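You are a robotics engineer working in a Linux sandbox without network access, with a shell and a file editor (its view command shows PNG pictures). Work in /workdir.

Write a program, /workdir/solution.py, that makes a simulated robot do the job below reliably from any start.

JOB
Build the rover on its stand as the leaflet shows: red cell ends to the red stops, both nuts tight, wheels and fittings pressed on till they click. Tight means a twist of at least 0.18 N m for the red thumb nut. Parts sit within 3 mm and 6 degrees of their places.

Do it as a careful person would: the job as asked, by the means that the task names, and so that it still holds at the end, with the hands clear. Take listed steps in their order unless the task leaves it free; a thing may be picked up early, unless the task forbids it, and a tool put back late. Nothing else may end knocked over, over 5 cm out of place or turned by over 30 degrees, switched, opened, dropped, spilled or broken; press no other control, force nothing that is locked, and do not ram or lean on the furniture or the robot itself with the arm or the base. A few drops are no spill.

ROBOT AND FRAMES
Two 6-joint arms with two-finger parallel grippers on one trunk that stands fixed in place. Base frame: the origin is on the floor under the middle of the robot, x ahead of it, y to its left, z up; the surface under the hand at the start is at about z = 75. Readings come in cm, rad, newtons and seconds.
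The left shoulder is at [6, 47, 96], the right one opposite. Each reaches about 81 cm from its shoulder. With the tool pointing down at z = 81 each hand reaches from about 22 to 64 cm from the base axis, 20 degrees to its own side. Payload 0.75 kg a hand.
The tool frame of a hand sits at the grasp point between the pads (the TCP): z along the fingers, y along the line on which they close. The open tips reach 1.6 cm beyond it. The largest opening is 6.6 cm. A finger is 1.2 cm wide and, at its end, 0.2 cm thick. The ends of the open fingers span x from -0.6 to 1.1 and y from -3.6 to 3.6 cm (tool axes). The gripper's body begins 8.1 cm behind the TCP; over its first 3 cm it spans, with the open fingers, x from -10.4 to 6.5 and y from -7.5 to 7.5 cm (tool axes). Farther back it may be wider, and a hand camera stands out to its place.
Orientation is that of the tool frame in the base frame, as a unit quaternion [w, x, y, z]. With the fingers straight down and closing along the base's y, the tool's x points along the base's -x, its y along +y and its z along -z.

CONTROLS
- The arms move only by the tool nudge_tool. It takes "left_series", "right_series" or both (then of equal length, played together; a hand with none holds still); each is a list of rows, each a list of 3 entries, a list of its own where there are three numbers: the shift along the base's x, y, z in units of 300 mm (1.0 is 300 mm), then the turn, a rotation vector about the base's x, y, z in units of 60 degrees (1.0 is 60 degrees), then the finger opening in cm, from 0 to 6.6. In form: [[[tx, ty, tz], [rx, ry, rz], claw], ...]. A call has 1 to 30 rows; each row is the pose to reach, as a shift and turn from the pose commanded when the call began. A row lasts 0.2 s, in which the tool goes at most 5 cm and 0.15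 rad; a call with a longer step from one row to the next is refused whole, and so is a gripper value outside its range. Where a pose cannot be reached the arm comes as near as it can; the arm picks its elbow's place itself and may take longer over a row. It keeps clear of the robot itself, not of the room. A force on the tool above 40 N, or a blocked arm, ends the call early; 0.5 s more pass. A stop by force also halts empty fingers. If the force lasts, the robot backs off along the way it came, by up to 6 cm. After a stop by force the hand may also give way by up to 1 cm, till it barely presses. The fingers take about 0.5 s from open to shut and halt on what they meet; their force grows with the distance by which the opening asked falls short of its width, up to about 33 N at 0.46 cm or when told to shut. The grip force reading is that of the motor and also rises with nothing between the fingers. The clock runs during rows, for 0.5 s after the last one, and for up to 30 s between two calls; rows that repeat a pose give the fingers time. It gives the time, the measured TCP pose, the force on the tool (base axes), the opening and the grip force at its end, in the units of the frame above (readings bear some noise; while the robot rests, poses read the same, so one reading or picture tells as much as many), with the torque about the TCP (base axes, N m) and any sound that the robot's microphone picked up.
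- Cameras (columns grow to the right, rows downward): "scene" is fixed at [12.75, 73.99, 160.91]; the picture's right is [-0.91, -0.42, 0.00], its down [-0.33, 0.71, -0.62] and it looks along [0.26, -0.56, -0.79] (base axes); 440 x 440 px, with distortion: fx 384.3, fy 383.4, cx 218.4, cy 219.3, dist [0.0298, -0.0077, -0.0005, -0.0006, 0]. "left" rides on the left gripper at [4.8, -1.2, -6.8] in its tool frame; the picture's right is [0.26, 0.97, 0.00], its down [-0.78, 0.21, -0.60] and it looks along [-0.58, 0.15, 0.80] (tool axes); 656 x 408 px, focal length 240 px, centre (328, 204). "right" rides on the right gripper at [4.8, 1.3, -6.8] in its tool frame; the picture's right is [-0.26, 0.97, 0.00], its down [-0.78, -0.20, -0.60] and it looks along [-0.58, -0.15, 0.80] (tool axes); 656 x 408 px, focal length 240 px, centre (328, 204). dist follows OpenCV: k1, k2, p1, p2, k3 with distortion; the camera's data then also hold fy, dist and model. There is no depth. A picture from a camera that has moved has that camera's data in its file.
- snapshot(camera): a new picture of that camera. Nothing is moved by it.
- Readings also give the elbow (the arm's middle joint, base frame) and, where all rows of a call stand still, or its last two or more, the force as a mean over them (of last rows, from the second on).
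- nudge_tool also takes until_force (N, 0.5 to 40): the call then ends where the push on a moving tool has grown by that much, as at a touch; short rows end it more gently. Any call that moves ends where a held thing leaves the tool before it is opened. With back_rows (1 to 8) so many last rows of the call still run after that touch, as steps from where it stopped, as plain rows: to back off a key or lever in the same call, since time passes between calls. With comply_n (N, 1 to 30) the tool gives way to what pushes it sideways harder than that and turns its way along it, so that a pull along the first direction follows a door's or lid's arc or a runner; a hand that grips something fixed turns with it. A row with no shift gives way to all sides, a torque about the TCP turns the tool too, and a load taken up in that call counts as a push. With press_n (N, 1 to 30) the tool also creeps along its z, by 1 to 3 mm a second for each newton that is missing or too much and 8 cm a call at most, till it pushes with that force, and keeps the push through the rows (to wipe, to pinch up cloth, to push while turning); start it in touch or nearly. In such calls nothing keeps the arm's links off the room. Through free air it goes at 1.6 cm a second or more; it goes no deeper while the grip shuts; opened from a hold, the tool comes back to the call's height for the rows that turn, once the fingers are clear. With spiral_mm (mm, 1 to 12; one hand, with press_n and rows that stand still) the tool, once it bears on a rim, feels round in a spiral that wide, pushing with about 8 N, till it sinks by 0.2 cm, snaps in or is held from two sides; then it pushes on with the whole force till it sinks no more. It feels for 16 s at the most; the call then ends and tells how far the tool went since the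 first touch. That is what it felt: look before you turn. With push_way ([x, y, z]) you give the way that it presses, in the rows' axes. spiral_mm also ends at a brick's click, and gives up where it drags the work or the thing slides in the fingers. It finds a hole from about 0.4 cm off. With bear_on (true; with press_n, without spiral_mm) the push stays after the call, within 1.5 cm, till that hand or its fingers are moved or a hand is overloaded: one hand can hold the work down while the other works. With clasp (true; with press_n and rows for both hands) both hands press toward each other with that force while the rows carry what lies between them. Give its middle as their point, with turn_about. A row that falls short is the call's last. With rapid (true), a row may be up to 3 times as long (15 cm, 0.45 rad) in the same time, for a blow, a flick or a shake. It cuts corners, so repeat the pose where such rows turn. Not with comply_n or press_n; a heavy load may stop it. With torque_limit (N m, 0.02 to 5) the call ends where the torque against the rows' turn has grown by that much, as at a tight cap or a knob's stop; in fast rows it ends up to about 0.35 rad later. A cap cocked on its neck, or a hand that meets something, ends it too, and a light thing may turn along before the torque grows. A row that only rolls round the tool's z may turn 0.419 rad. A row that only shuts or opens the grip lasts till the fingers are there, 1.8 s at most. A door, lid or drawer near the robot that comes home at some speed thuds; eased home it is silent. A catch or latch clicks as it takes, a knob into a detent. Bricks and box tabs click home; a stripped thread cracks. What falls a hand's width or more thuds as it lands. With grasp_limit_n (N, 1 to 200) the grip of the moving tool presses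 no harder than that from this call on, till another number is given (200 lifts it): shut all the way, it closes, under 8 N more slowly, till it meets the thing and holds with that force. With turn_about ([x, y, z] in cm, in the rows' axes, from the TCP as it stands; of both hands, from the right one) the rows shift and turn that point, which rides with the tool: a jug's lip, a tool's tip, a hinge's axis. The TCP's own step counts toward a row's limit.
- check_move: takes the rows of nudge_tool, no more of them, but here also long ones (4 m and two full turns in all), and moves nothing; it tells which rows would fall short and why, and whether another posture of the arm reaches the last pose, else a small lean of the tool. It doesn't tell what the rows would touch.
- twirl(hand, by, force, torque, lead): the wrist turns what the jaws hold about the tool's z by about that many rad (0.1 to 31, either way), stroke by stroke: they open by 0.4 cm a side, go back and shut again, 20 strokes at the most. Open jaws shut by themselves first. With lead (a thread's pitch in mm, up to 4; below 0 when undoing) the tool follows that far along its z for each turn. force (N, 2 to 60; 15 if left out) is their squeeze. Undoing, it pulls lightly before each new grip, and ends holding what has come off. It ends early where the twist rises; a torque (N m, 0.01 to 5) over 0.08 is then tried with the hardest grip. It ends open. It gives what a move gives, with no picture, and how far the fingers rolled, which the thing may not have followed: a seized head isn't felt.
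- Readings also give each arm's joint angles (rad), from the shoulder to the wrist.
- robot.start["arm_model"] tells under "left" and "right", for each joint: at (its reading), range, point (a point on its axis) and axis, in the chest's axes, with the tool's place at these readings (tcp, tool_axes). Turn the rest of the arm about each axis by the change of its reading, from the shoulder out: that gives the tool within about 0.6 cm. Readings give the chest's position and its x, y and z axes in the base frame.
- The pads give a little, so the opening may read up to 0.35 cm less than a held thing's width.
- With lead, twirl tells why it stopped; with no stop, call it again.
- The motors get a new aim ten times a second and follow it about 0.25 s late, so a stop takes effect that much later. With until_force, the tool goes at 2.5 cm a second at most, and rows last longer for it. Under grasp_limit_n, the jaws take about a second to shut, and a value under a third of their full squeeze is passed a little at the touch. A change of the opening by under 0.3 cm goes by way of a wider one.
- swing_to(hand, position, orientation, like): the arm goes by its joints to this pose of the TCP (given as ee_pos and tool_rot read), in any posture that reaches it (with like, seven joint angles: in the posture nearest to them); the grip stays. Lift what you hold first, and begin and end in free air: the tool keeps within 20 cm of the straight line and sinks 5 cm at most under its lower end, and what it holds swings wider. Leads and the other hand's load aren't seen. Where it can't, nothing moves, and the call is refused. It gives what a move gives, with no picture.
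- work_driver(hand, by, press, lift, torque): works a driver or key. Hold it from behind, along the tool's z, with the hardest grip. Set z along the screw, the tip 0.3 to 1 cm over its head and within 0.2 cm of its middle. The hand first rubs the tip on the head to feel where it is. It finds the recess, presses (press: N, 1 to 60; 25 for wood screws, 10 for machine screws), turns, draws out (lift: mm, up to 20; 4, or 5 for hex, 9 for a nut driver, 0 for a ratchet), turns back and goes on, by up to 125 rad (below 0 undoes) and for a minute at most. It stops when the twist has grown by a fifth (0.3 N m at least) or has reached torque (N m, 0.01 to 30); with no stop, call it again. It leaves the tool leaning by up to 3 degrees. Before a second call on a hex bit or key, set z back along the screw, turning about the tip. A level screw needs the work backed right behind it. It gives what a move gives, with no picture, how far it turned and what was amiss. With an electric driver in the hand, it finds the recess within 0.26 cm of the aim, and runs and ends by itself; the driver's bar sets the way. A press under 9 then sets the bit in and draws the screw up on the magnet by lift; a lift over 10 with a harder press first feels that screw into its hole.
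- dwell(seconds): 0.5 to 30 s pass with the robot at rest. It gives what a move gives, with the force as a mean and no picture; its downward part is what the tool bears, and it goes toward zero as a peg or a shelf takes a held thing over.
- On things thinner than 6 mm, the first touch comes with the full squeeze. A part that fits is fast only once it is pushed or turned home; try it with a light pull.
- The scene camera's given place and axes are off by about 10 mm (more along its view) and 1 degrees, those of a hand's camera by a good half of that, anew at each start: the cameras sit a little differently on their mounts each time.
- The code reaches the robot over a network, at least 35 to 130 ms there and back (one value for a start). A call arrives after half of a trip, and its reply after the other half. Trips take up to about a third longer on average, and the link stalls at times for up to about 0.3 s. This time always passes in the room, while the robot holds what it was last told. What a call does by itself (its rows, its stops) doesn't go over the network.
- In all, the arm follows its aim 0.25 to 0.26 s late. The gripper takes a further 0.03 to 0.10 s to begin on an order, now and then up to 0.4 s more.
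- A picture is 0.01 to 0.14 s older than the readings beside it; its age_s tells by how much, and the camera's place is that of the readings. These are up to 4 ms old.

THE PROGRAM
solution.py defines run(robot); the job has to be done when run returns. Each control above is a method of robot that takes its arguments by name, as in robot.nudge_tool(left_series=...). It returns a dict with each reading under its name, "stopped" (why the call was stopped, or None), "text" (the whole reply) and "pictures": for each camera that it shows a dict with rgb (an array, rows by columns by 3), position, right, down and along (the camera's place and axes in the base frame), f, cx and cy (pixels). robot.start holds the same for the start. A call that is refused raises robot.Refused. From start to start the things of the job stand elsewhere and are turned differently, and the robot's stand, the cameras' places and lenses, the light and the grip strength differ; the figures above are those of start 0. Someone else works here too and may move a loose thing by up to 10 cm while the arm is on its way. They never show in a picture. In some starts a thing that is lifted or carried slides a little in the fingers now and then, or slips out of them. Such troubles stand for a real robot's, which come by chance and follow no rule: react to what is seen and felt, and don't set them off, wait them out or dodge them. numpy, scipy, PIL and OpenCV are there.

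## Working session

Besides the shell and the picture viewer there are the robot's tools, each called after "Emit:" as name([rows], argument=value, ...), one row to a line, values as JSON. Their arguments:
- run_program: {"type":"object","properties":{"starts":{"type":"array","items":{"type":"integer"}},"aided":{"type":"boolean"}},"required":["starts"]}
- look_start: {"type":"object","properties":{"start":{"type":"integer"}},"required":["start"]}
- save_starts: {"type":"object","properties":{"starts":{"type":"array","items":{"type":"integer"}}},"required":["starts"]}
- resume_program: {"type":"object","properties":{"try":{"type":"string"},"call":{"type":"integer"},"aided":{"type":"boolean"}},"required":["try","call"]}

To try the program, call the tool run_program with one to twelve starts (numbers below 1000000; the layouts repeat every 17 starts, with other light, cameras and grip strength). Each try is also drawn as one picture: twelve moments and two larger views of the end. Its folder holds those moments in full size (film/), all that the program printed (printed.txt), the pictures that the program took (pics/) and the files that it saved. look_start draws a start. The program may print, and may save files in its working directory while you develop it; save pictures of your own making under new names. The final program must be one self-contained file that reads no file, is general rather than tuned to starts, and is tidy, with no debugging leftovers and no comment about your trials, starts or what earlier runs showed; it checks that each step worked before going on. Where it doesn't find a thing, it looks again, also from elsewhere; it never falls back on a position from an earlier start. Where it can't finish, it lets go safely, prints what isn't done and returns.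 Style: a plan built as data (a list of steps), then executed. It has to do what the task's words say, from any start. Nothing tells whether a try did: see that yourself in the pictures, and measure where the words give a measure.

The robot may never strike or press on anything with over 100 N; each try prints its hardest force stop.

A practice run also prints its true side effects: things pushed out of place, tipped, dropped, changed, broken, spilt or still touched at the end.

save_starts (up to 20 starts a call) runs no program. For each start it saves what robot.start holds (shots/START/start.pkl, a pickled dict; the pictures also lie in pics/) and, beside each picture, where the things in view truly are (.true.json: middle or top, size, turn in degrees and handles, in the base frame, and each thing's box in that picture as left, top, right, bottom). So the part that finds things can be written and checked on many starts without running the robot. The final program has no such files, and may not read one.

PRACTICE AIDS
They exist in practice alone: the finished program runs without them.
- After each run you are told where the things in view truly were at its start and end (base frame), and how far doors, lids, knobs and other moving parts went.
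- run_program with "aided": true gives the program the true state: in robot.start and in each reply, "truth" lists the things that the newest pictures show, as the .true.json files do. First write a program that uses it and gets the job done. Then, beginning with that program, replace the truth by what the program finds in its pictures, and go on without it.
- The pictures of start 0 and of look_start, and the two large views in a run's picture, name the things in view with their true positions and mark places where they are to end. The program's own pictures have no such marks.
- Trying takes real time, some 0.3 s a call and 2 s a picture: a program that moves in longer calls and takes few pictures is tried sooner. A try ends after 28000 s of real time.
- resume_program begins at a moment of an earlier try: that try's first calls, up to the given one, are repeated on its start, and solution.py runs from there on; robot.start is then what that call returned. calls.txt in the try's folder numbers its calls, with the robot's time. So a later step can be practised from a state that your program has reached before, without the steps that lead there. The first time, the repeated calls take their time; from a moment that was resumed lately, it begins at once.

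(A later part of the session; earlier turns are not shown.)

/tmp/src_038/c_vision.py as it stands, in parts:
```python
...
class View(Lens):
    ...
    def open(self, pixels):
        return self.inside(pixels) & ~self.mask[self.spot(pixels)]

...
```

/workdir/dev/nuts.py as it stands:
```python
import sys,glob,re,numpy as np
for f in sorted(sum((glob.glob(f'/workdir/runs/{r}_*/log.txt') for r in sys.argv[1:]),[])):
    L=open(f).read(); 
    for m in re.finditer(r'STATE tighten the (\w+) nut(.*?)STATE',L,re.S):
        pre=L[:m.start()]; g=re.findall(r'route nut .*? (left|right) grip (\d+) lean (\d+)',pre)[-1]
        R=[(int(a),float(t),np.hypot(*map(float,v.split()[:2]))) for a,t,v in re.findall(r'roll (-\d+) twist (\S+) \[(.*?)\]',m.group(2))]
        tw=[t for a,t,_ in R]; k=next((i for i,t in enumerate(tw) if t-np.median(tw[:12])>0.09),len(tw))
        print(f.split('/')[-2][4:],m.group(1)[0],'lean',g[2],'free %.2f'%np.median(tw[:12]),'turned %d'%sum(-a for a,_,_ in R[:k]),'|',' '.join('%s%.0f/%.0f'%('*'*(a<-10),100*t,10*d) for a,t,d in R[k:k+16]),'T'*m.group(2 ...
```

```bash
cd /workdir; timeout 60 python dev/nuts.py 037 038 | cut -c1-220; awk -F'[][ ]' '$2>=625 && $2<=700' runs/038_start111/log.txt | cut -c1-110 | grep -v "see \|jaws" | head -70
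```

```text
start85 l lean 0 free 0.06 turned 2142 | *21/1 18/0 22/0 29/1 32/1 31/2 
start85 r lean 3 free 0.06 turned 2170 | *38/1 34/2 26/2 
start89 l lean 4 free 0.07 turned 2160 | *25/1 30/2 27/1 18/2 20/2 28/2 
start89 r lean 10 free 0.08 turned 2161 | *24/1 18/1 26/2 37/3 29/4 25/6 40/6 
start90 l lean 10 free 0.07 turned 2167 | *36/0 40/0 36/0 
start90 r lean 0 free 0.06 turned 2147 | *24/1 31/1 35/2 44/2 
start93 l lean 5 free 0.07 turned 2160 | *26/1 23/2 18/2 25/3 24/4 34/5 21/6 26/7 29/7 6/9 15/10 0/1 *16/1 *22/5 24/5 34/6 T
start93 r lean 2 free 0.07 turned 2172 | *16/1 20/1 10/1 23/1 24/2 14/2 18/3 20/4 31/5 41/5 27/6 
start95 l lean 21 free 0.07 turned 2161 | *17/1 19/1 18/2 32/2 24/2 18/2 17/2 23/2 24/2 13/1 20/1 27/1 22/1 18/1 19/1 19/1 T
start95 r lean 13 free 0.07 turned 2229 | *18/1 28/1 31/1 23/1 17/0 29/1 
start96 l lean 6 free 0.08 turned 2159 | *31/2 36/2 16/3 27/4 26/5 39/6 
start96 r lean 6 free 0.06 turned 2142 | *15/0 12/0 17/0 28/1 30/1 35/2 
start97 l lean 1 free 0.07 turned 2161 | *31/4 32/5 34/6 
start97 r lean 2 free 0.07 turned 2171 | *30/7 41/7 45/7 
start98 l lean 2 free 0.08 turned 2124 | *18/2 13/2 19/2 27/2 34/1 36/2 30/3 
start98 r lean 5 free 0.08 turned 2161 | *28/1 25/2 22/1 33/2 31/3 
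start101 l lean 14 free 0.05 turned 2160 | *15/1 32/1 29/1 19/1 18/0 33/1 
start101 r lean 13 free 0.07 turned 2150 | *16/1 25/1 23/1 32/2 31/1 25/0 14/1 26/0 38/1 
start102 l lean 5 free 0.06 turned 2160 | *34/2 21/1 18/1 31/1 32/1 
start102 r lean 2 free 0.07 turned 2155 | *29/2 36/3 28/3 
start104 l lean 5 free 0.06 turned 2160 | *16/2 13/1 26/1 33/2 24/4 40/4 
start104 r lean 13 free 0.07 turned 2155 | *20/0 20/1 28/0 23/1 22/0 16/0 33/1 24/2 34/4 
start105 l lean 1 free 0.07 turned 2159 | *32/1 30/1 6/2 24/3 30/3 
start105 r lean 2 free 0.06 turned 2155 | *25/1 23/1 32/1 36/1 41/2 
start107 l lean 22 free 0.07 turned 2240 | *19/7 16/8 18/9 14/10 28/11 16/13 15/14 24/15 18/16 5/0 *17/5 *20/14 10/15 13/15 10/15 3/14 TT
start107 r lean 6 free 0.05 turned 2162 | *19/2 17/3 22/4 21/5 25/5 33/6 24/6 9/8 41/8 
start108 l lean 6 free 0.07 turned 2160 | *21/3 31/3 34/3 24/4 13/3 23/3 30/3 
start108 r lean 2 free 0.07 turned 2155 | *26/1 22/1 28/0 38/1 42/2 
start109 l lean 6 free 0.07 turned 2154 | *25/1 26/1 21/2 28/2 32/2 29/2 
start109 r lean 2 free 0.06 turned 2131 | *15/0 19/0 23/0 27/0 32/1 30/2 
start111 l lean 6 free 0.07 turned 2115 | *16/0 13/0 19/0 15/0 12/1 17/0 21/0 20/0 20/1 13/2 23/1 28/1 14/2 17/4 24/5 29/6 T
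start114 l lean 5 free 0.07 turned 2161 | *36/1 30/1 26/1 35/1 
start114 r lean 0 free 0.08 turned 2171 | *20/3 27/4 35/5 43/6 18/6 26/8 50/8 
start116 l lean 2 free 0.06 turned 2160 | *26/4 24/3 24/4 21/4 21/5 29/5 40/5 
start116 r lean 13 free 0.06 turned 2150 | *24/0 21/0 20/1 17/1 21/2 28/2 23/3 24/4 27/6 35/7 
[625 956s]   roll -6 twist 0.29 [ 0.06  0.59 -0.11]
[626 957s]   roll -6 twist 0.19 [ 0.12  0.62 -0.11]
[627 958s]   roll -6 twist 0.17 [ 0.2   0.76 -0.1 ]
[628 959s]   roll -6 twist 0.24 [ 0.3   0.85 -0.09]
[629 960s]   roll -6 twist 0.02 [ 0.42  0.94 -0.1 ]
[630 961s]   roll -6 twist 0.09 [ 0.56  1.   -0.1 ]
[631 963s]    ! nudge_tool stopped in row 2 (left hand): the held thing left the tool; the commanded pose is n
[631 963s] TROUBLE tighten the left nut the left arm stopped: stopped in row 2 (left hand): the held thing lef
[641 980s]   misfit 0.02 0.01 0.2 off seat [0.   0.01 0.02] [-0.2 -0.1 -0. ]
[642 981s]   roll -0 twist -0.02 [-0.06 -0.01 -0.1 ]
[642 981s]   settled [0.06 0.01 0.1 ] [ 0.1 -0.1 -0. ] F [ 2.9 -2.8 -0.4]
[644 984s]   roll -46 twist 0.28 [ 0.13  0.44 -0.04]
[645 985s]   roll -6 twist 0.21 [ 0.17  0.29 -0.07]
[646 986s]   roll -6 twist 0.21 [ 0.22  0.33 -0.05]
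[647 987s]   roll -6 twist 0.27 [ 0.24  0.32 -0.03]
[648 988s]   roll -6 twist 0.28 [ 0.3   0.36 -0.02]
[649 989s]   roll -6 twist 0.19 [ 0.32  0.25 -0.04]
[650 990s]   roll -6 twist 0.21 [ 0.34  0.21 -0.02]
[651 991s]   roll -6 twist 0.21 [ 0.3   0.21 -0.01]
[652 992s]   roll -6 twist 0.26 [ 0.21  0.16 -0.  ]
[653 993s]   roll -6 twist 0.17 [0.21 0.14 0.04]
[654 994s]   roll -6 twist 0.17 [0.13 0.07 0.02]
[655 995s]   roll -6 twist 0.26 [ 0.06 -0.01  0.02]
[656 996s]   roll -6 twist 0.24 [ 0.06 -0.03  0.02]
[657 997s]   roll -6 twist 0.25 [ 0.04 -0.05  0.  ]
[658 998s]   roll -6 twist 0.18 [ 0.06 -0.05  0.01]
[659 999s]   roll -6 twist 0.22 [ 0.05 -0.04  0.01]
[660 1000s]   roll -6 twist 0.28 [ 0.03 -0.05  0.  ]
[661 1001s]   roll -6 twist 0.19 [ 0.09 -0.06 -0.  ]
[662 1002s]   roll -6 twist 0.18 [ 0.07 -0.04 -0.02]
[663 1003s]   roll -6 twist 0.25 [ 0.04 -0.03 -0.03]
[664 1004s]   roll -6 twist 0.30 [-0.01 -0.01 -0.01]
[665 1005s]   roll -6 twist 0.26 [-0.09  0.07 -0.01]
[666 1006s]   roll -6 twist 0.17 [-0.15  0.18 -0.02]
[667 1007s]   roll -6 twist 0.25 [-0.22  0.28 -0.04]
[668 1008s]   roll -6 twist 0.35 [-0.25  0.37 -0.03]
[669 1009s]   roll -6 twist 0.31 [-0.26  0.52 -0.04]
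[672 1012s] STATE fit the right nut rss 240 MB
[672 1012s] route nut [34.68 15.35 75.77] left grip 0 lean 2 relay None
[680 1022s]   settled [ 0.08 -0.02  0.08] [ 0.   0.  -0.2] F [ 0.1 -1.7 -0.2]
[681 1023s]   settled [0.11 0.02 0.07] [0.5 0.1 0.3] F [-0.3  1.2  1.3]
[690 1036s]   settled [-0.02 -0.02 -0.07] [-0.3  0.1  0.1] F [ 6.4 -5.9 -1. ]
[690 1036s]   misfit 1.07 0.02 0.3 off seat [0.02 0.01 1.07] [ 0.3 -0.1 -0. ]
[691 1038s]   bore [ 0.06 -0.05  0.08] [-0.1  0.1  0.1] F [ 2.8 -2.1  6.4] gap 2.46
[692 1038s]   misfit 0.50 0.08 0.5 off seat [0.03 0.08 0.5 ] [ 0.2  0.4 -0. ]
[693 1039s]   bore [ 0.07 -0.05 -0.52] [0.2 0.  0.1] F [ 4.1 -3.4  2.5] gap 2.46
[694 1039s]   misfit 0.52 0.07 0.3 off seat [0.03 0.06 0.52] [-0.1  0.3 -0. ]
[695 1043s]   rubbed 0.11 [ 0.18 -0.07  0.03] [0.3 0.2 0.1] F [-6.7  4.6  4.3] gap 2.47
[696 1043s]   misfit 0.51 0.07 0.3 off seat [0.03 0.07 0.51] [-0.2  0.2  0. ]
[696 1043s] enter True
[696 1043s] STATE tighten the right nut rss 240 MB
[697 1045s]   roll -46 twist 0.07 [-0.06  0.1   0.16]
[698 1048s]   roll -46 twist 0.09 [ 0.01 -0.01  0.07]
[699 1050s]   roll -46 twist 0.10 [ 0.06 -0.12  0.07]
[700 1052s]   roll -46 twist 0.06 [ 0.08 -0.24  0.04]
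```

```bash
cd /workdir; cat > /tmp/q2.py <<'E'
import glob,re,numpy as np
out=[]
for f in sorted(glob.glob('/workdir/runs/03[78]_*/log.txt')):
    for m in re.finditer(r'STATE tighten the (\w+) nut(.*?)STATE',open(f).read(),re.S):
        R=[(int(a),float(t),np.hypot(*map(float,v.split()[:2]))) for a,t,v in re.findall(r'roll (-\d+) twist (\S+) \[(.*?)\]',m.group(2))]
        cum=np.cumsum([-a for a,_,_ in R]); W=[w for (a,t,w),c in zip(R,cum) if c<2100]; T=[t for (a,t,w),c in zip(R,cum) if c<2100]
        out.append((max(W),max(T)-np.median(T[:12]),len(W)))
print(np.sort(np.array(out),0)[-8:].round(2))
E
python /tmp/q2.py
awk -F'[][ ]' '$2>=690 && $2<=730' runs/038_start102/log.txt | cut -c1-170 | grep -v "see \(motor\|cell\|chassis\|stand\|wheel\)" | head -60
```

```text
[[ 0.25  0.06 50.  ]
 [ 0.25  0.06 50.  ]
 [ 0.26  0.06 50.  ]
 [ 0.26  0.06 50.  ]
 [ 0.28  0.07 50.  ]
 [ 0.29  0.08 50.  ]
 [ 0.34  0.08 51.  ]
 [ 0.34  0.08 53.  ]]
[690 1099s]   jaws left (3.75,) gap 3.76
[691 1099s]   see deck True q1.12 sh0.62 n500 d [ 0.04 -0.04  0.01] [0.  0.  0.6]
[691 1099s]   see nut True q0.66 sh1.00 n138 d [ 0.01  0.03 -0.  ] [ 0.   0.1 -0.2]
[694 1111s]   roll 336 twist -0.06 [ 0.1  -0.17  0.21]
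[695 1112s]   settled [ 0.01  0.02 -0.01] [-0. -0. -0.] F [-0.8  0.5  1.1]
[696 1113s]   jaws left (0,) gap 2.45
[697 1115s]   roll -46 twist 0.09 [ 0.    0.06 -0.17]
[698 1117s]   roll -46 twist -0.01 [ 0.11 -0.01 -0.19]
[699 1119s]   roll -46 twist 0.10 [ 0.01 -0.02 -0.11]
[700 1121s]   roll -46 twist 0.29 [-0.18  0.02 -0.13]
[701 1122s]   roll -6 twist 0.36 [-0.23  0.11 -0.08]
[702 1123s]   roll -6 twist 0.28 [-0.23  0.12 -0.06]
[703 1124s]   jaws left (3.75,) gap 3.78
[704 1124s]   see deck True q1.08 sh0.57 n214 d [ 0.11 -0.03  0.01] [-0.1  0.2  1.4]
[704 1124s]   see nut True q0.55 sh1.00 n134 d [-0.01 -0.03 -0.01] [-0.1  0.1  0.1]
[705 1126s] STATE fit the sensor rss 240 MB
[705 1126s] TROUBLE fit the sensor no grip takes the sensor to its place route < fetch < bring < mount
[707 1128s]   jaws left (3.78,) gap 3.78
[712 1138s]   weigh 1 sensor 0.90 [ 70.3  -12.26  75.8 ] x [-0.04 -0.01 -1.  ] z [ 0.63  0.77 -0.03]
[712 1138s]   weigh 1 sensor 0.82 [ 70.63 -12.26  76.3 ] x [ 0.96  0.16 -0.24] z [0.1  0.59 0.8 ]
[712 1138s]   weigh 1 sensor 0.91 [ 70.34 -12.25  75.74] x [-0.03 -0.01 -1.  ] z [ 0.64  0.77 -0.03]
[714 1142s]   weigh 2 sensor 1.11 [ 70.36 -12.16  75.63] x [-0.03 -0.02 -1.  ] z [ 0.63  0.78 -0.03]
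[714 1142s]   weigh 2 sensor 1.11 [ 70.98 -11.95  75.56] x [ 0.87  0.21 -0.44] z [0.23 0.61 0.75]
[714 1142s]   weigh 2 sensor 0.51 [ 71.29 -11.89  74.62] x [-0.41 -0.27  0.87] z [0.56 0.68 0.47]
[714 1142s] recovered sensor [ 71.21 -11.89  75.21] z [0.28 0.61 0.74]
[714 1142s] TROUBLE fit the sensor no grip takes the sensor to its place route < fetch < bring < mount
[718 1148s]   weigh 1 sensor 0.75 [ 70.43 -12.23  75.66] x [-0.02 -0.   -1.  ] z [ 0.63  0.77 -0.01]
[720 1152s]   weigh 2 sensor 1.00 [ 70.37 -12.16  75.62] x [-0.01  0.   -1.  ] z [ 0.64  0.77 -0.01]
[720 1152s] recovered sensor [ 70.28 -12.18  75.78] z [ 0.64  0.77 -0.01]
[720 1152s] route sensor [ 70.28 -12.18  75.78] right grip 68 lean 50 relay [ 44.31 -20.25  76.19]
[722 1165s]   see sensor True q1.01 sh1.00 n122 d [-0.23 -0.49 -0.1 ] [ 0.5 -0.2  0.2]
[724 1167s]   see sensor True q1.02 sh1.00 n163 d [-0.09 -0.13  0.06] [ 0.4 -0.2 -0.1]
[725 1168s]   settled [0.07 0.05 0.04] [ 0.3 -0.2  0.1] F [-4.4 -2.4  2.6]
[726 1169s]   settled [-0.04  0.05  0.11] [-0.2  0.   0.1] F [-6.2 -3.4  1.9]
[727 1171s]   jaws right (0,) gap 4.84
[730 1177s]   see sensor True q1.28 sh1.00 n201 d [-0.12 -0.04  0.04] [-0.8 -1.  -0.2]
```

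```bash
cd /workdir; grep -h "TROUBLE" runs/038_*/log.txt runs/037_*/log.txt | cut -c1-210 | grep -v nut | head -60; for r in runs/038_*; do echo $r $(tail -1 $r/log.txt); done
```

```text
[232 365s] TROUBLE fit the rear right motor the fingers don't get round the motor take < fetch < bring < mount
[705 1126s] TROUBLE fit the sensor no grip takes the sensor to its place route < fetch < bring < mount
[714 1142s] TROUBLE fit the sensor no grip takes the sensor to its place route < fetch < bring < mount
[330 476s] TROUBLE fit the bumper the fingers don't close on the bumper alone take < fetch < bring < mount
[354 528s] TROUBLE fit the bumper the bumper isn't where it was recover < fetch < bring < mount
[358 534s] TROUBLE fit the bumper no grip takes the bumper to its place route < fetch < bring < mount
[376 575s] TROUBLE fit the bumper the bumper isn't where it was recover < fetch < bring < mount
[380 580s] TROUBLE fit the bumper no grip takes the bumper to its place route < fetch < bring < mount
[411 644s] TROUBLE fit the bumper the bumper isn't where it was recover < fetch < bring < mount
[804 1231s] TROUBLE fit the board the board doesn't go in insert < mount
[906 1358s] TROUBLE fit the board the board doesn't go in insert < mount
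[914 1373s] TROUBLE regroup the left arm stopped: left hand out of reach, approached as far as the arm can go < bear < set_down < put_back < regroup
[917 1377s] TROUBLE regroup the left arm stopped: stopped in row 11 (left hand): the held thing left the tool; the commanded pose is now the measured one go < travel < set_down < put_back < regroup
[918 1378s] TROUBLE regroup the board slipped out check_grip < regroup
[1269 1926s] TROUBLE fit the rear left wheel no clear way for the hand plan_way < travel < approach < bring < mount
[1322 2011s] TROUBLE fit the rear right wheel the wheel isn't where it was recover < take < fetch < bring < mount
[1328 2019s] TROUBLE fit the rear right wheel no grip takes the wheel to its place route < fetch < bring < mount
[1334 2030s] TROUBLE fit the rear right wheel no grip takes the wheel to its place route < fetch < bring < mount
[108 230s] TROUBLE fit the front left motor the left arm stopped: stopped in row 8 (left hand): the held thing left the tool; the commanded pose is now the measured one go < travel < approach < bring < mount
[109 231s] TROUBLE regroup the motor slipped out check_grip < regroup
[197 345s] TROUBLE fit the front right motor a pose is out of reach postures < bear < rub < enter < insert < mount
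[202 350s] TROUBLE fit the front right motor a pose is out of reach postures < line < approach < bring < mount
[257 421s] TROUBLE fit the rear left motor a pose is out of reach postures < line < take < fetch < bring < mount
[339 551s] TROUBLE fit the rear right motor the left arm stopped: stopped in row 9 (left hand): the held thing left the tool; the commanded pose is now the measured one go < travel < approach < bring < mount
[340 552s] TROUBLE regroup the motor slipped out check_grip < regroup
[899 1568s] TROUBLE fit the board the board couldn't be taken fetch < bring < mount
[965 1749s] TROUBLE fit the board the board couldn't be taken fetch < bring < mount
[1029 1916s] TROUBLE fit the board the board couldn't be taken fetch < bring < mount
[1093 2087s] TROUBLE fit the board the board couldn't be taken fetch < bring < mount
[1157 2258s] TROUBLE fit the board the board couldn't be taken fetch < bring < mount
[1221 2432s] TROUBLE fit the board the board couldn't be taken fetch < bring < mount
[826 1289s] TROUBLE fit the rear right wheel the left arm stopped: left hand out of reach, approached as far as the arm can go < travel < peek < approach < bring < mount
[832 1296s] TROUBLE fit the rear right wheel the left arm stopped: left hand out of reach, approached as far as the arm can go < travel < peek < approach < bring < mount
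[387 562s] TROUBLE fit the rear cell the left arm stopped: stopped in row 8 (left hand): the held thing left the tool; the commanded pose is now the measured one go < travel < approach < bring < mount
[388 563s] TROUBLE regroup the cell slipped out check_grip < regroup
[78 157s] TROUBLE fit the front left motor the left arm stopped: stopped in row 1 (left hand): the held thing left the tool; the commanded pose is now the measured one go < travel < approach < bring < mount
[79 158s] TROUBLE regroup the motor slipped out check_grip < regroup
[888 1419s] TROUBLE fit the front left wheel the left arm stopped: left hand out of reach, approached as far as the arm can go < travel < peek < approach < bring < mount
[752 1198s] TROUBLE fit the scanner the left arm stopped: stopped in row 4 (left hand): the held thing left the tool; the commanded pose is now the measured one go < line < lift < fetch < bring < mount
[753 1198s] TROUBLE regroup the lidar slipped out check_grip < regroup
[832 1324s] TROUBLE fit the front right wheel the left arm stopped: stopped in row 7 (left hand): the held thing left the tool; the commanded pose is now the measured one go < travel < approach < bring < mount
[833 1325s] TROUBLE regroup the wheel slipped out check_grip < regroup
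[317 444s] TROUBLE fit the deck the left arm stopped: stopped in row 9 (left hand): the held thing left the tool; the commanded pose is now the measured one go < travel < peek < approach < bring < mount
[318 445s] TROUBLE regroup the deck slipped out check_grip < regroup
[324 456s] TROUBLE fit the deck no grip takes the deck to its place route < fetch < bring < mount
[330 470s] TROUBLE fit the deck no grip takes the deck to its place route < fetch < bring < mount
[336 484s] TROUBLE fit the deck no grip takes the deck to its place route < fetch < bring < mount
[342 497s] TROUBLE fit the deck no grip takes the deck to its place route < fetch < bring < mount
[348 510s] TROUBLE fit the deck no grip takes the deck to its place route < fetch < bring < mount
[148 248s] TROUBLE fit the front right motor the left arm stopped: stopped in row 8 (left hand): the held thing left the tool; the commanded pose is now the measured one go < travel < approach < bring < mount
[149 249s] TROUBLE regroup the motor slipped out check_grip < regroup
[741 1155s] TROUBLE fit the sensor the right arm stopped: stopped in row 14 (right hand): the held thing left the tool; the commanded pose is now the measured one go < travel < set_down < fetch < bring < mount
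[743 1156s] TROUBLE regroup the sensor slipped out check_grip < regroup
[755 1155s] TROUBLE fit the scanner the fingers don't close on the lidar alone take < fetch < bring < mount
[944 1441s] TROUBLE fit the rear right wheel the right arm stopped: stopped in row 3 (right hand): the held thing left the tool; the commanded pose is now the measured one go < travel < set_down < fetch < bring
[946 1442s] TROUBLE regroup the wheel slipped out check_grip < regroup
[27 88s] TROUBLE make room round the stand the stand has moved draw < arrange
[186 302s] TROUBLE fit the rear left motor a pose is out of reach postures < line < take < fetch < bring < mount
[1030 1564s] TROUBLE fit the rear left wheel no grip takes the wheel to its place route < fetch < bring < mount
[1038 1578s] TROUBLE fit the rear left wheel no grip takes the wheel to its place route < fetch < bring < mount
runs/038_start101 [939 1430s] END real 3280s
runs/038_start102 [1091 1694s] END real 3930s
runs/038_start103 [417 655s] END real 1331s
runs/038_start104 [1397 2133s] END real 5213s
runs/038_start105 [1025 1583s] END real 3433s
runs/038_start107 [1184 1801s] END real 4271s
runs/038_start108 [1227 2443s] END real 4928s
runs/038_start109 [879 1372s] END real 3036s
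runs/038_start111 [928 1426s] END real 3188s
runs/038_start114 [1099 1708s] END real 3708s
runs/038_start116 [970 1519s] END real 3759s
runs/038_start117 [352 520s] END real 1098s
```

```bash
cd /workdir; awk -F'[][ ]' '$2>=820 && $2<=840' runs/038_start109/log.txt | cut -c1-420 | head -30; awk -F'[][ ]' '$2>=885 && $2<=892' runs/038_start114/log.txt | cut -c1-420; awk -F'[][ ]' '$2>=908 && $2<=918' runs/038_start104/log.txt | cut -c1-420; sed -n '/^class Linkage/,/^def strain/p;/^def strain/,/^$/p;/^LOWEST/p;/^CRANK/p;/^HIGHEST/p' src/d_robot.py | head -90
```

```text
[821 1280s]   settled [-0.   -0.08  0.03] [ 0.  -0.  -0.5] F [-3.   4.3  0.9]
[822 1282s]   jaws left (0,) gap 5.86
[825 1288s]   see deck None q0.00 sh0.12 n0 d [0. 0. 0.] [0. 0. 0.]
[825 1288s]   see wheel True q0.94 sh1.00 n196 d [ 0.04  0.07 -0.02] [ 2.7 -0.4  0.2]
[826 1289s]    ! nudge_tool None ["left hand out of reach, approached as far as the arm can: row 1 (row 1: the arm would meet the robot's body; short by 0.8 cm and 0.0 rad)"]
[826 1289s] TROUBLE fit the rear right wheel the left arm stopped: left hand out of reach, approached as far as the arm can go < travel < peek < approach < bring < mount
[831 1294s]   see deck None q0.00 sh0.12 n0 d [0. 0. 0.] [0. 0. 0.]
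[831 1294s]   see wheel True q1.00 sh1.00 n199 d [ 0. -0. -0.] [ 0.5  0.1 -0. ]
[832 1296s]    ! nudge_tool None ["left hand out of reach, approached as far as the arm can: row 2 (row 2: the arm would meet the robot's body; short by 1.2 cm and 0.0 rad)"]
[832 1296s] TROUBLE fit the rear right wheel the left arm stopped: left hand out of reach, approached as far as the arm can go < travel < peek < approach < bring < mount
[839 1319s]   see wheel True q1.21 sh1.00 n194 d [-0.01  0.    0.03] [0.2 0.  0. ]
[840 1320s]   settled [ 0.01  0.04 -0.04] [ 0.3 -0.3 -0. ] F [ 0.7 -1.3 -0.2]
[887 1417s]   see wheel True q1.26 sh1.00 n110 d [ 0.06 -0.08 -0.11] [ 3. -0.  1.]
[888 1419s]    ! nudge_tool None ['left hand out of reach, approached as far as the arm can: row 5 (row 5: joint 2 at its end (1 is at the shoulder); short by 0.8 cm and 0.0 rad)']
[888 1419s] TROUBLE fit the front left wheel the left arm stopped: left hand out of reach, approached as far as the arm can go < travel < peek < approach < bring < mount
[911 1368s]   see board True q1.30 sh1.00 n364 d [-0.  0. -0.] [-0.1 -0.2 -0.1]
[913 1371s]   settled [-0.04  0.01 -0.03] [0.1 0.1 0.3] F [ 0.8 -2.8 -2.7]
[914 1373s]    ! nudge_tool None ["left hand out of reach, approached as far as the arm can: row 6 (row 6: the arm would meet the robot's body; short by 0.3 cm and 0.0 rad)"]
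[914 1373s] TROUBLE regroup the left arm stopped: left hand out of reach, approached as far as the arm can go < bear < set_down < put_back < regroup
[917 1377s]    ! nudge_tool stopped in row 11 (left hand): the held thing left the tool; the commanded pose is now the measured one ['stopped in row 11 (left hand): the held thing left the tool; the commanded pose is now the measured one']
[917 1377s] TROUBLE regroup the left arm stopped: stopped in row 11 (left hand): the held thing left the tool; the commanded pose is now the measured one go < travel < set_down < put_back < regroup
[918 1378s] TROUBLE regroup the board slipped out check_grip < regroup
LOWEST = np.array([-3.054, -1.815, 0.035, -3.054, -1.833, -3.054])
HIGHEST = np.array([3.054, 1.222, 3.107, 3.054, 2.199, 3.054])
CRANK = np.arctan2(UPPER_ARM[0], UPPER_ARM[2])
class Linkage:
    """The joints of one arm."""

    def __init__(self, side):
        self.sign = -1 if side == "left" else 1
        self.shoulder = np.array([6, -47.0 * self.sign, 96])

    def frames(self, q):
        """The frames of the six joints and of the tool."""
        s = self.sign
        out = [pose(self.shoulder) @ rot_z(s * q[0])]
        for link in (rot_y(q[1]), pose(UPPER_ARM) @ rot_y(q[2]), shift(z=FOREARM) @ rot_z(s * q[3]),
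                     rot_y(q[4]), rot_z(s * q[5]), shift(z=WRIST)):
            out.append(out[-1] @ link)
        return np.array(out)

    def tool(self, q):
        return self.frames(q)[6]

    def jacobian(self, q):
        frames = self.frames(q)
        axes = frames[np.arange(6), :3, [2, 1, 1, 2, 1, 2]] * np.array([self.sign, 1, 1, self.sign, 1, self.sign])[:, None]
        return np.r_[np.cross(axes, frames[6, :3, 3] - frames[:6, :3, 3]).T, axes.T]

    def joints(self, tools):
        """Joint angles for one or many tool poses; the elbow is straight for those out of reach."""
        wrist = tools[..., :3, 3] - WRIST * tools[..., :3, 2] - self.shoulder
        swing, out, up = np.arctan2(wrist[..., 1], wrist[..., 0]), np.hypot(wrist[..., 0], wrist[..., 1]), wrist[..., 2]
        upper = norm(UPPER_ARM)
        elbow = np.arccos(np.clip((out ** 2 + up ** 2 - upper ** 2 - FOREARM ** 2) / (2 * upper * FOREARM), -1, 1))
        lift = np.arctan2(out, up) - np.arctan2(FOREARM * np.sin(elbow), upper + FOREARM * np.cos(elbow))
        c, s, cp, sp = np.cos(swing), np.sin(swing), np.cos(lift + elbow), np.sin(lift + elbow)
        forearm = np.stack([np.stack(row, -1) for row in ((c * cp, s * cp, -sp), (-s, c, 0 * c), (c * sp, s * sp, cp))], -2)
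        hand = forearm @ tools[..., :3, :3]
        return np.stack([self.sign * swing, lift - CRANK, elbow + CRANK,
                         self.sign * np.arctan2(hand[..., 1, 2], hand[..., 0, 2]),
                         np.arccos(np.clip(hand[..., 2, 2], -1, 1)),
                         self.sign * np.arctan2(hand[..., 2, 1], -hand[..., 2, 0])], -1)


def strain(q):
def strain(q):
    """How awkward postures are; infinite near a joint's stop, a straight elbow or wrist, or the robot's chest."""
    room = (np.minimum(q - LOWEST, HIGHEST - q) - SPARE).min(-1)
    elbow, wrist = q[..., 2] - CRANK, q[..., 4]
    ahead = np.cos(q[..., 0]) * (norm(UPPER_ARM) * np.sin(q[..., 1] + CRANK) + FOREARM * np.sin(q[..., 1] + q[..., 2]))
    cost = 2 * ramp(elbow, 0.9, 0.3) ** 2 + 2.5 * ramp(wrist, 0.7, 0.13) ** 4 + ramp(room, 0.3, 0) ** 2 + ramp(ahead, 19, 15.5)
    return np.where((room > 0) & (elbow > 0.3) & (wrist > 0.13) & (ahead > 15.5), cost, np.inf)
```

```bash
cd /workdir; awk -F'[][ ]' '$2>=1262 && $2<=1345' runs/038_start104/log.txt | cut -c1-170 | grep -v "see \(motor\|cell\|chassis\|stand\|deck\|nut\|board\|sensor\|lidar\|antenna\|bumper\)\|bore\|misfit\|track" | head -70
```

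```text
[1262 1918s]   see wheel True q1.26 sh1.00 n112 d [ 0.17  0.41 -0.28] [ 0.9 -0.4 -1.6]
[1264 1920s]   see wheel True q1.21 sh1.00 n145 d [-0.   -0.03 -0.01] [ 1.  -0.1 -0.5]
[1266 1922s]   settled [0.02 0.06 0.04] [ 0.2 -0.2  0.1] F [-2.   4.3  0.7]
[1267 1923s]   settled [ 0.06 -0.07  0.06] [ 0.1  0.  -0. ] F [-3.1  4.4  1.5]
[1268 1925s]   jaws left (0,) gap 5.85
[1269 1926s] TROUBLE fit the rear left wheel no clear way for the hand plan_way < travel < approach < bring < mount
[1274 1937s]   see wheel True q1.22 sh1.00 n154 d [ 0.15 -0.01  0.12] [ 1.9  0.3 -1.1]
[1276 1939s]   see wheel True q1.13 sh1.00 n167 d [0.   0.   0.02] [-0.5  0.1  0.2]
[1278 1940s]   see wheel True q1.16 sh1.00 n173 d [ 0.   -0.   -0.02] [-0.2 -0.2 -0. ]
[1278 1940s]   settled [ 0.03 -0.03 -0.01] [-0. -0. -0.] F [-0.8  0.8  0.4]
[1280 1942s]   see wheel True q1.17 sh1.00 n169 d [-0. -0.  0.] [ 0.1  0.  -0. ]
[1282 1944s]   see wheel True q1.16 sh1.00 n171 d [ 0.   -0.   -0.01] [-0.3 -0.1  0.2]
[1283 1947s]   rubbed 0.11 [-0.04  0.45 -0.09] [ 0.6  0.2 -0.4] F [-2.5  0.6  0.2] gap 5.85
[1284 1947s]   see wheel True q1.17 sh1.00 n171 d [-0.    0.    0.02] [-0.3  0.1  0.1]
[1286 1949s]   see wheel True q1.18 sh1.00 n173 d [0.   0.01 0.  ] [ 0.5  0.  -0.2]
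[1288 1950s]   see wheel True q1.15 sh1.00 n172 d [ 0.  0. -0.] [ 0.1 -0.  -0.1]
[1289 1954s]   rubbed 0.11 [-0.    0.38 -0.12] [ 0.6  0.1 -0.4] F [-2.6  2.4 -0.3] gap 5.85
[1290 1954s]   see wheel True q1.19 sh1.00 n173 d [ 0. -0.  0.] [-0.3 -0.   0.1]
[1294 1960s]    ! nudge_tool None ['heard: snap']
[1296 1962s]   jaws left (6.6,) gap 6.6
[1296 1962s] press_home True
[1296 1962s] enter True
[1297 1962s]   jaws left (6.6,) gap 6.6
[1299 1964s]   see wheel True q1.03 sh1.00 n138 d [ 0.16 -0.04 -0.14] [ 0.6  0.1 -0.5]
[1299 1964s] SEATED rear left wheel True off seat [-0.08 -0.08  0.19] [-0.4 -0.4  0. ]
[1299 1964s] STATE fit the rear right wheel rss 427 MB
[1299 1964s] route wheel [ 55.02 -19.33  78.21] right grip 10 lean 23 relay None
[1301 1968s]   see wheel False q0.00 sh1.00 n79 d [0. 0. 0.] [0. 0. 0.]
[1301 1968s] relocate wheel False [ 55.02 -19.33  78.21]
[1301 1968s]   see wheel False q0.00 sh1.00 n79 d [0. 0. 0.] [0. 0. 0.]
[1303 1974s]   see wheel False q0.00 sh1.00 n48 d [0. 0. 0.] [0. 0. 0.]
[1305 1978s]   see wheel False q0.01 sh1.00 n84 d [0. 0. 0.] [0. 0. 0.]
[1307 1982s]   see wheel False q0.00 sh1.00 n96 d [0. 0. 0.] [0. 0. 0.]
[1309 1986s]   see wheel False q0.00 sh1.00 n43 d [0. 0. 0.] [0. 0. 0.]
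[1311 1989s]   see wheel False q0.00 sh1.00 n60 d [0. 0. 0.] [0. 0. 0.]
[1313 1992s]   see wheel False q0.00 sh1.00 n62 d [0. 0. 0.] [0. 0. 0.]
[1317 1999s]   see wheel True q0.85 sh0.18 n26 d [ 0.   -0.07  0.06] [0.1 0.  0.1]
[1320 2008s]   see wheel True q0.74 sh1.00 n74 d [-0.01 -0.06 -0.01] [ 0.1 -0.   0.2]
[1322 2011s]   see wheel True q1.09 sh0.69 n69 d [-0.01 -0.07 -0.1 ] [ 0.1 -0.2  0.2]
[1322 2011s]   see wheel True q1.19 sh0.91 n92 d [ 0.03  0.08 -0.83] [-9.9 -9.   0.4]
[1322 2011s] TROUBLE fit the rear right wheel the wheel isn't where it was recover < take < fetch < bring < mount
[1324 2015s]   jaws left (6.6,) gap 6.6
[1328 2019s] TROUBLE fit the rear right wheel no grip takes the wheel to its place route < fetch < bring < mount
[1332 2024s]   see wheel True q1.17 sh0.40 n49 d [ 0.06  0.02 -0.06] [-0.   0.2 -0.2]
[1332 2024s]   see wheel True q1.13 sh1.00 n69 d [-0.   -0.03 -0.04] [ 0.2 -0.2  0.1]
[1332 2024s]   weigh 1 wheel 0.86 [59.42 12.85 77.99] x [-0.48 -0.36 -0.8 ] z [-0.54 -0.6   0.59]
[1332 2024s]   weigh 1 wheel 0.68 [58.79 12.13 78.67] x [-0.13 -0.64 -0.76] z [ 0.54  0.59 -0.59]
[1332 2024s]   weigh 1 wheel 0.73 [58.88 12.1  78.54] x [-0.71 -0.06 -0.7 ] z [ 0.54  0.59 -0.6 ]
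[1332 2024s]   weigh 1 wheel 0.82 [59.48 12.83 77.94] x [ 0.75 -0.66  0.03] z [-0.55 -0.6   0.59]
[1332 2024s]   weigh 1 wheel 0.79 [58.78 12.14 78.7 ] x [-0.72 -0.02 -0.69] z [ 0.54  0.6  -0.59]
[1332 2024s]   weigh 1 wheel 0.84 [59.5  12.81 77.88] x [ 0.67 -0.74 -0.12] z [-0.54 -0.59  0.6 ]
[1334 2030s]   see wheel True q1.03 sh1.00 n100 d [ 0.01 -0.01 -0.02] [0.  0.  0.1]
[1334 2030s]   weigh 2 wheel 1.16 [59.54 12.86 77.9 ] x [-0.45 -0.41 -0.8 ] z [-0.53 -0.6   0.6 ]
[1334 2030s]   weigh 2 wheel 0.95 [59.82 12.41 76.91] x [-0.72 -0.53 -0.45] z [-0.45 -0.14  0.88]
[1334 2030s]   weigh 2 wheel 0.88 [59.16 12.16 78.14] x [-0.87 -0.12 -0.47] z [ 0.47  0.08 -0.88]
[1334 2030s]   weigh 2 wheel 1.06 [59.82 12.33 76.99] x [ 0.11 -0.99 -0.07] z [-0.48 -0.12  0.87]
[1334 2030s]   weigh 2 wheel 0.84 [59.77 12.33 77.  ] x [-0.69  0.67 -0.28] z [-0.47 -0.11  0.88]
[1334 2030s]   weigh 2 wheel 0.55 [60.37 12.61 76.64] x [-0.27 -0.56 -0.78] z [ 0.37  0.69 -0.62]
[1334 2030s]   weigh 2 wheel 0.92 [60.89 13.43 75.83] x [-0.46 -0.48 -0.74] z [-0.44 -0.61  0.66]
[1334 2030s]   weigh 2 wheel 0.54 [59.21 12.21 78.05] x [-0.86 -0.13 -0.49] z [ 0.49  0.09 -0.87]
[1334 2030s]   weigh 2 wheel 0.59 [59.78 12.32 77.02] x [-0.87  0.18 -0.46] z [-0.48 -0.11  0.87]
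[1334 2030s] recovered wheel [59.67 12.95 77.64] z [-0.52 -0.6   0.61]
[1334 2030s] TROUBLE fit the rear right wheel no grip takes the wheel to its place route < fetch < bring < mount
[1338 2039s]   see wheel True q1.28 sh0.44 n56 d [ 0.02 -0.01 -0.05] [ 0.1  0.3 -0.1]
[1338 2039s]   see wheel True q1.09 sh1.00 n68 d [-0.01 -0.01 -0.03] [ 0.1 -0.1  0. ]
[1338 2039s]   weigh 1 wheel 0.92 [59.43 12.84 78.02] x [-0.81  0.2  -0.55] z [-0.54 -0.6   0.59]
[1338 2039s]   weigh 1 wheel 0.81 [58.79 12.13 78.71] x [-0.6  -0.22 -0.77] z [ 0.54  0.6  -0.59]
[1338 2039s]   weigh 1 wheel 0.46 [58.03 13.47 76.97] x [ 0.18 -0.2  -0.96] z [ 0.04  0.98 -0.2 ]
[1338 2039s]   weigh 1 wheel 0.94 [59.49 12.82 77.9 ] x [ 0.72 -0.69 -0.04] z [-0.54 -0.59  0.6 ]
[1338 2039s]   weigh 1 wheel 0.86 [59.45 12.83 77.97] x [ 0.77 -0.64  0.06] z [-0.54 -0.59  0.59]
```

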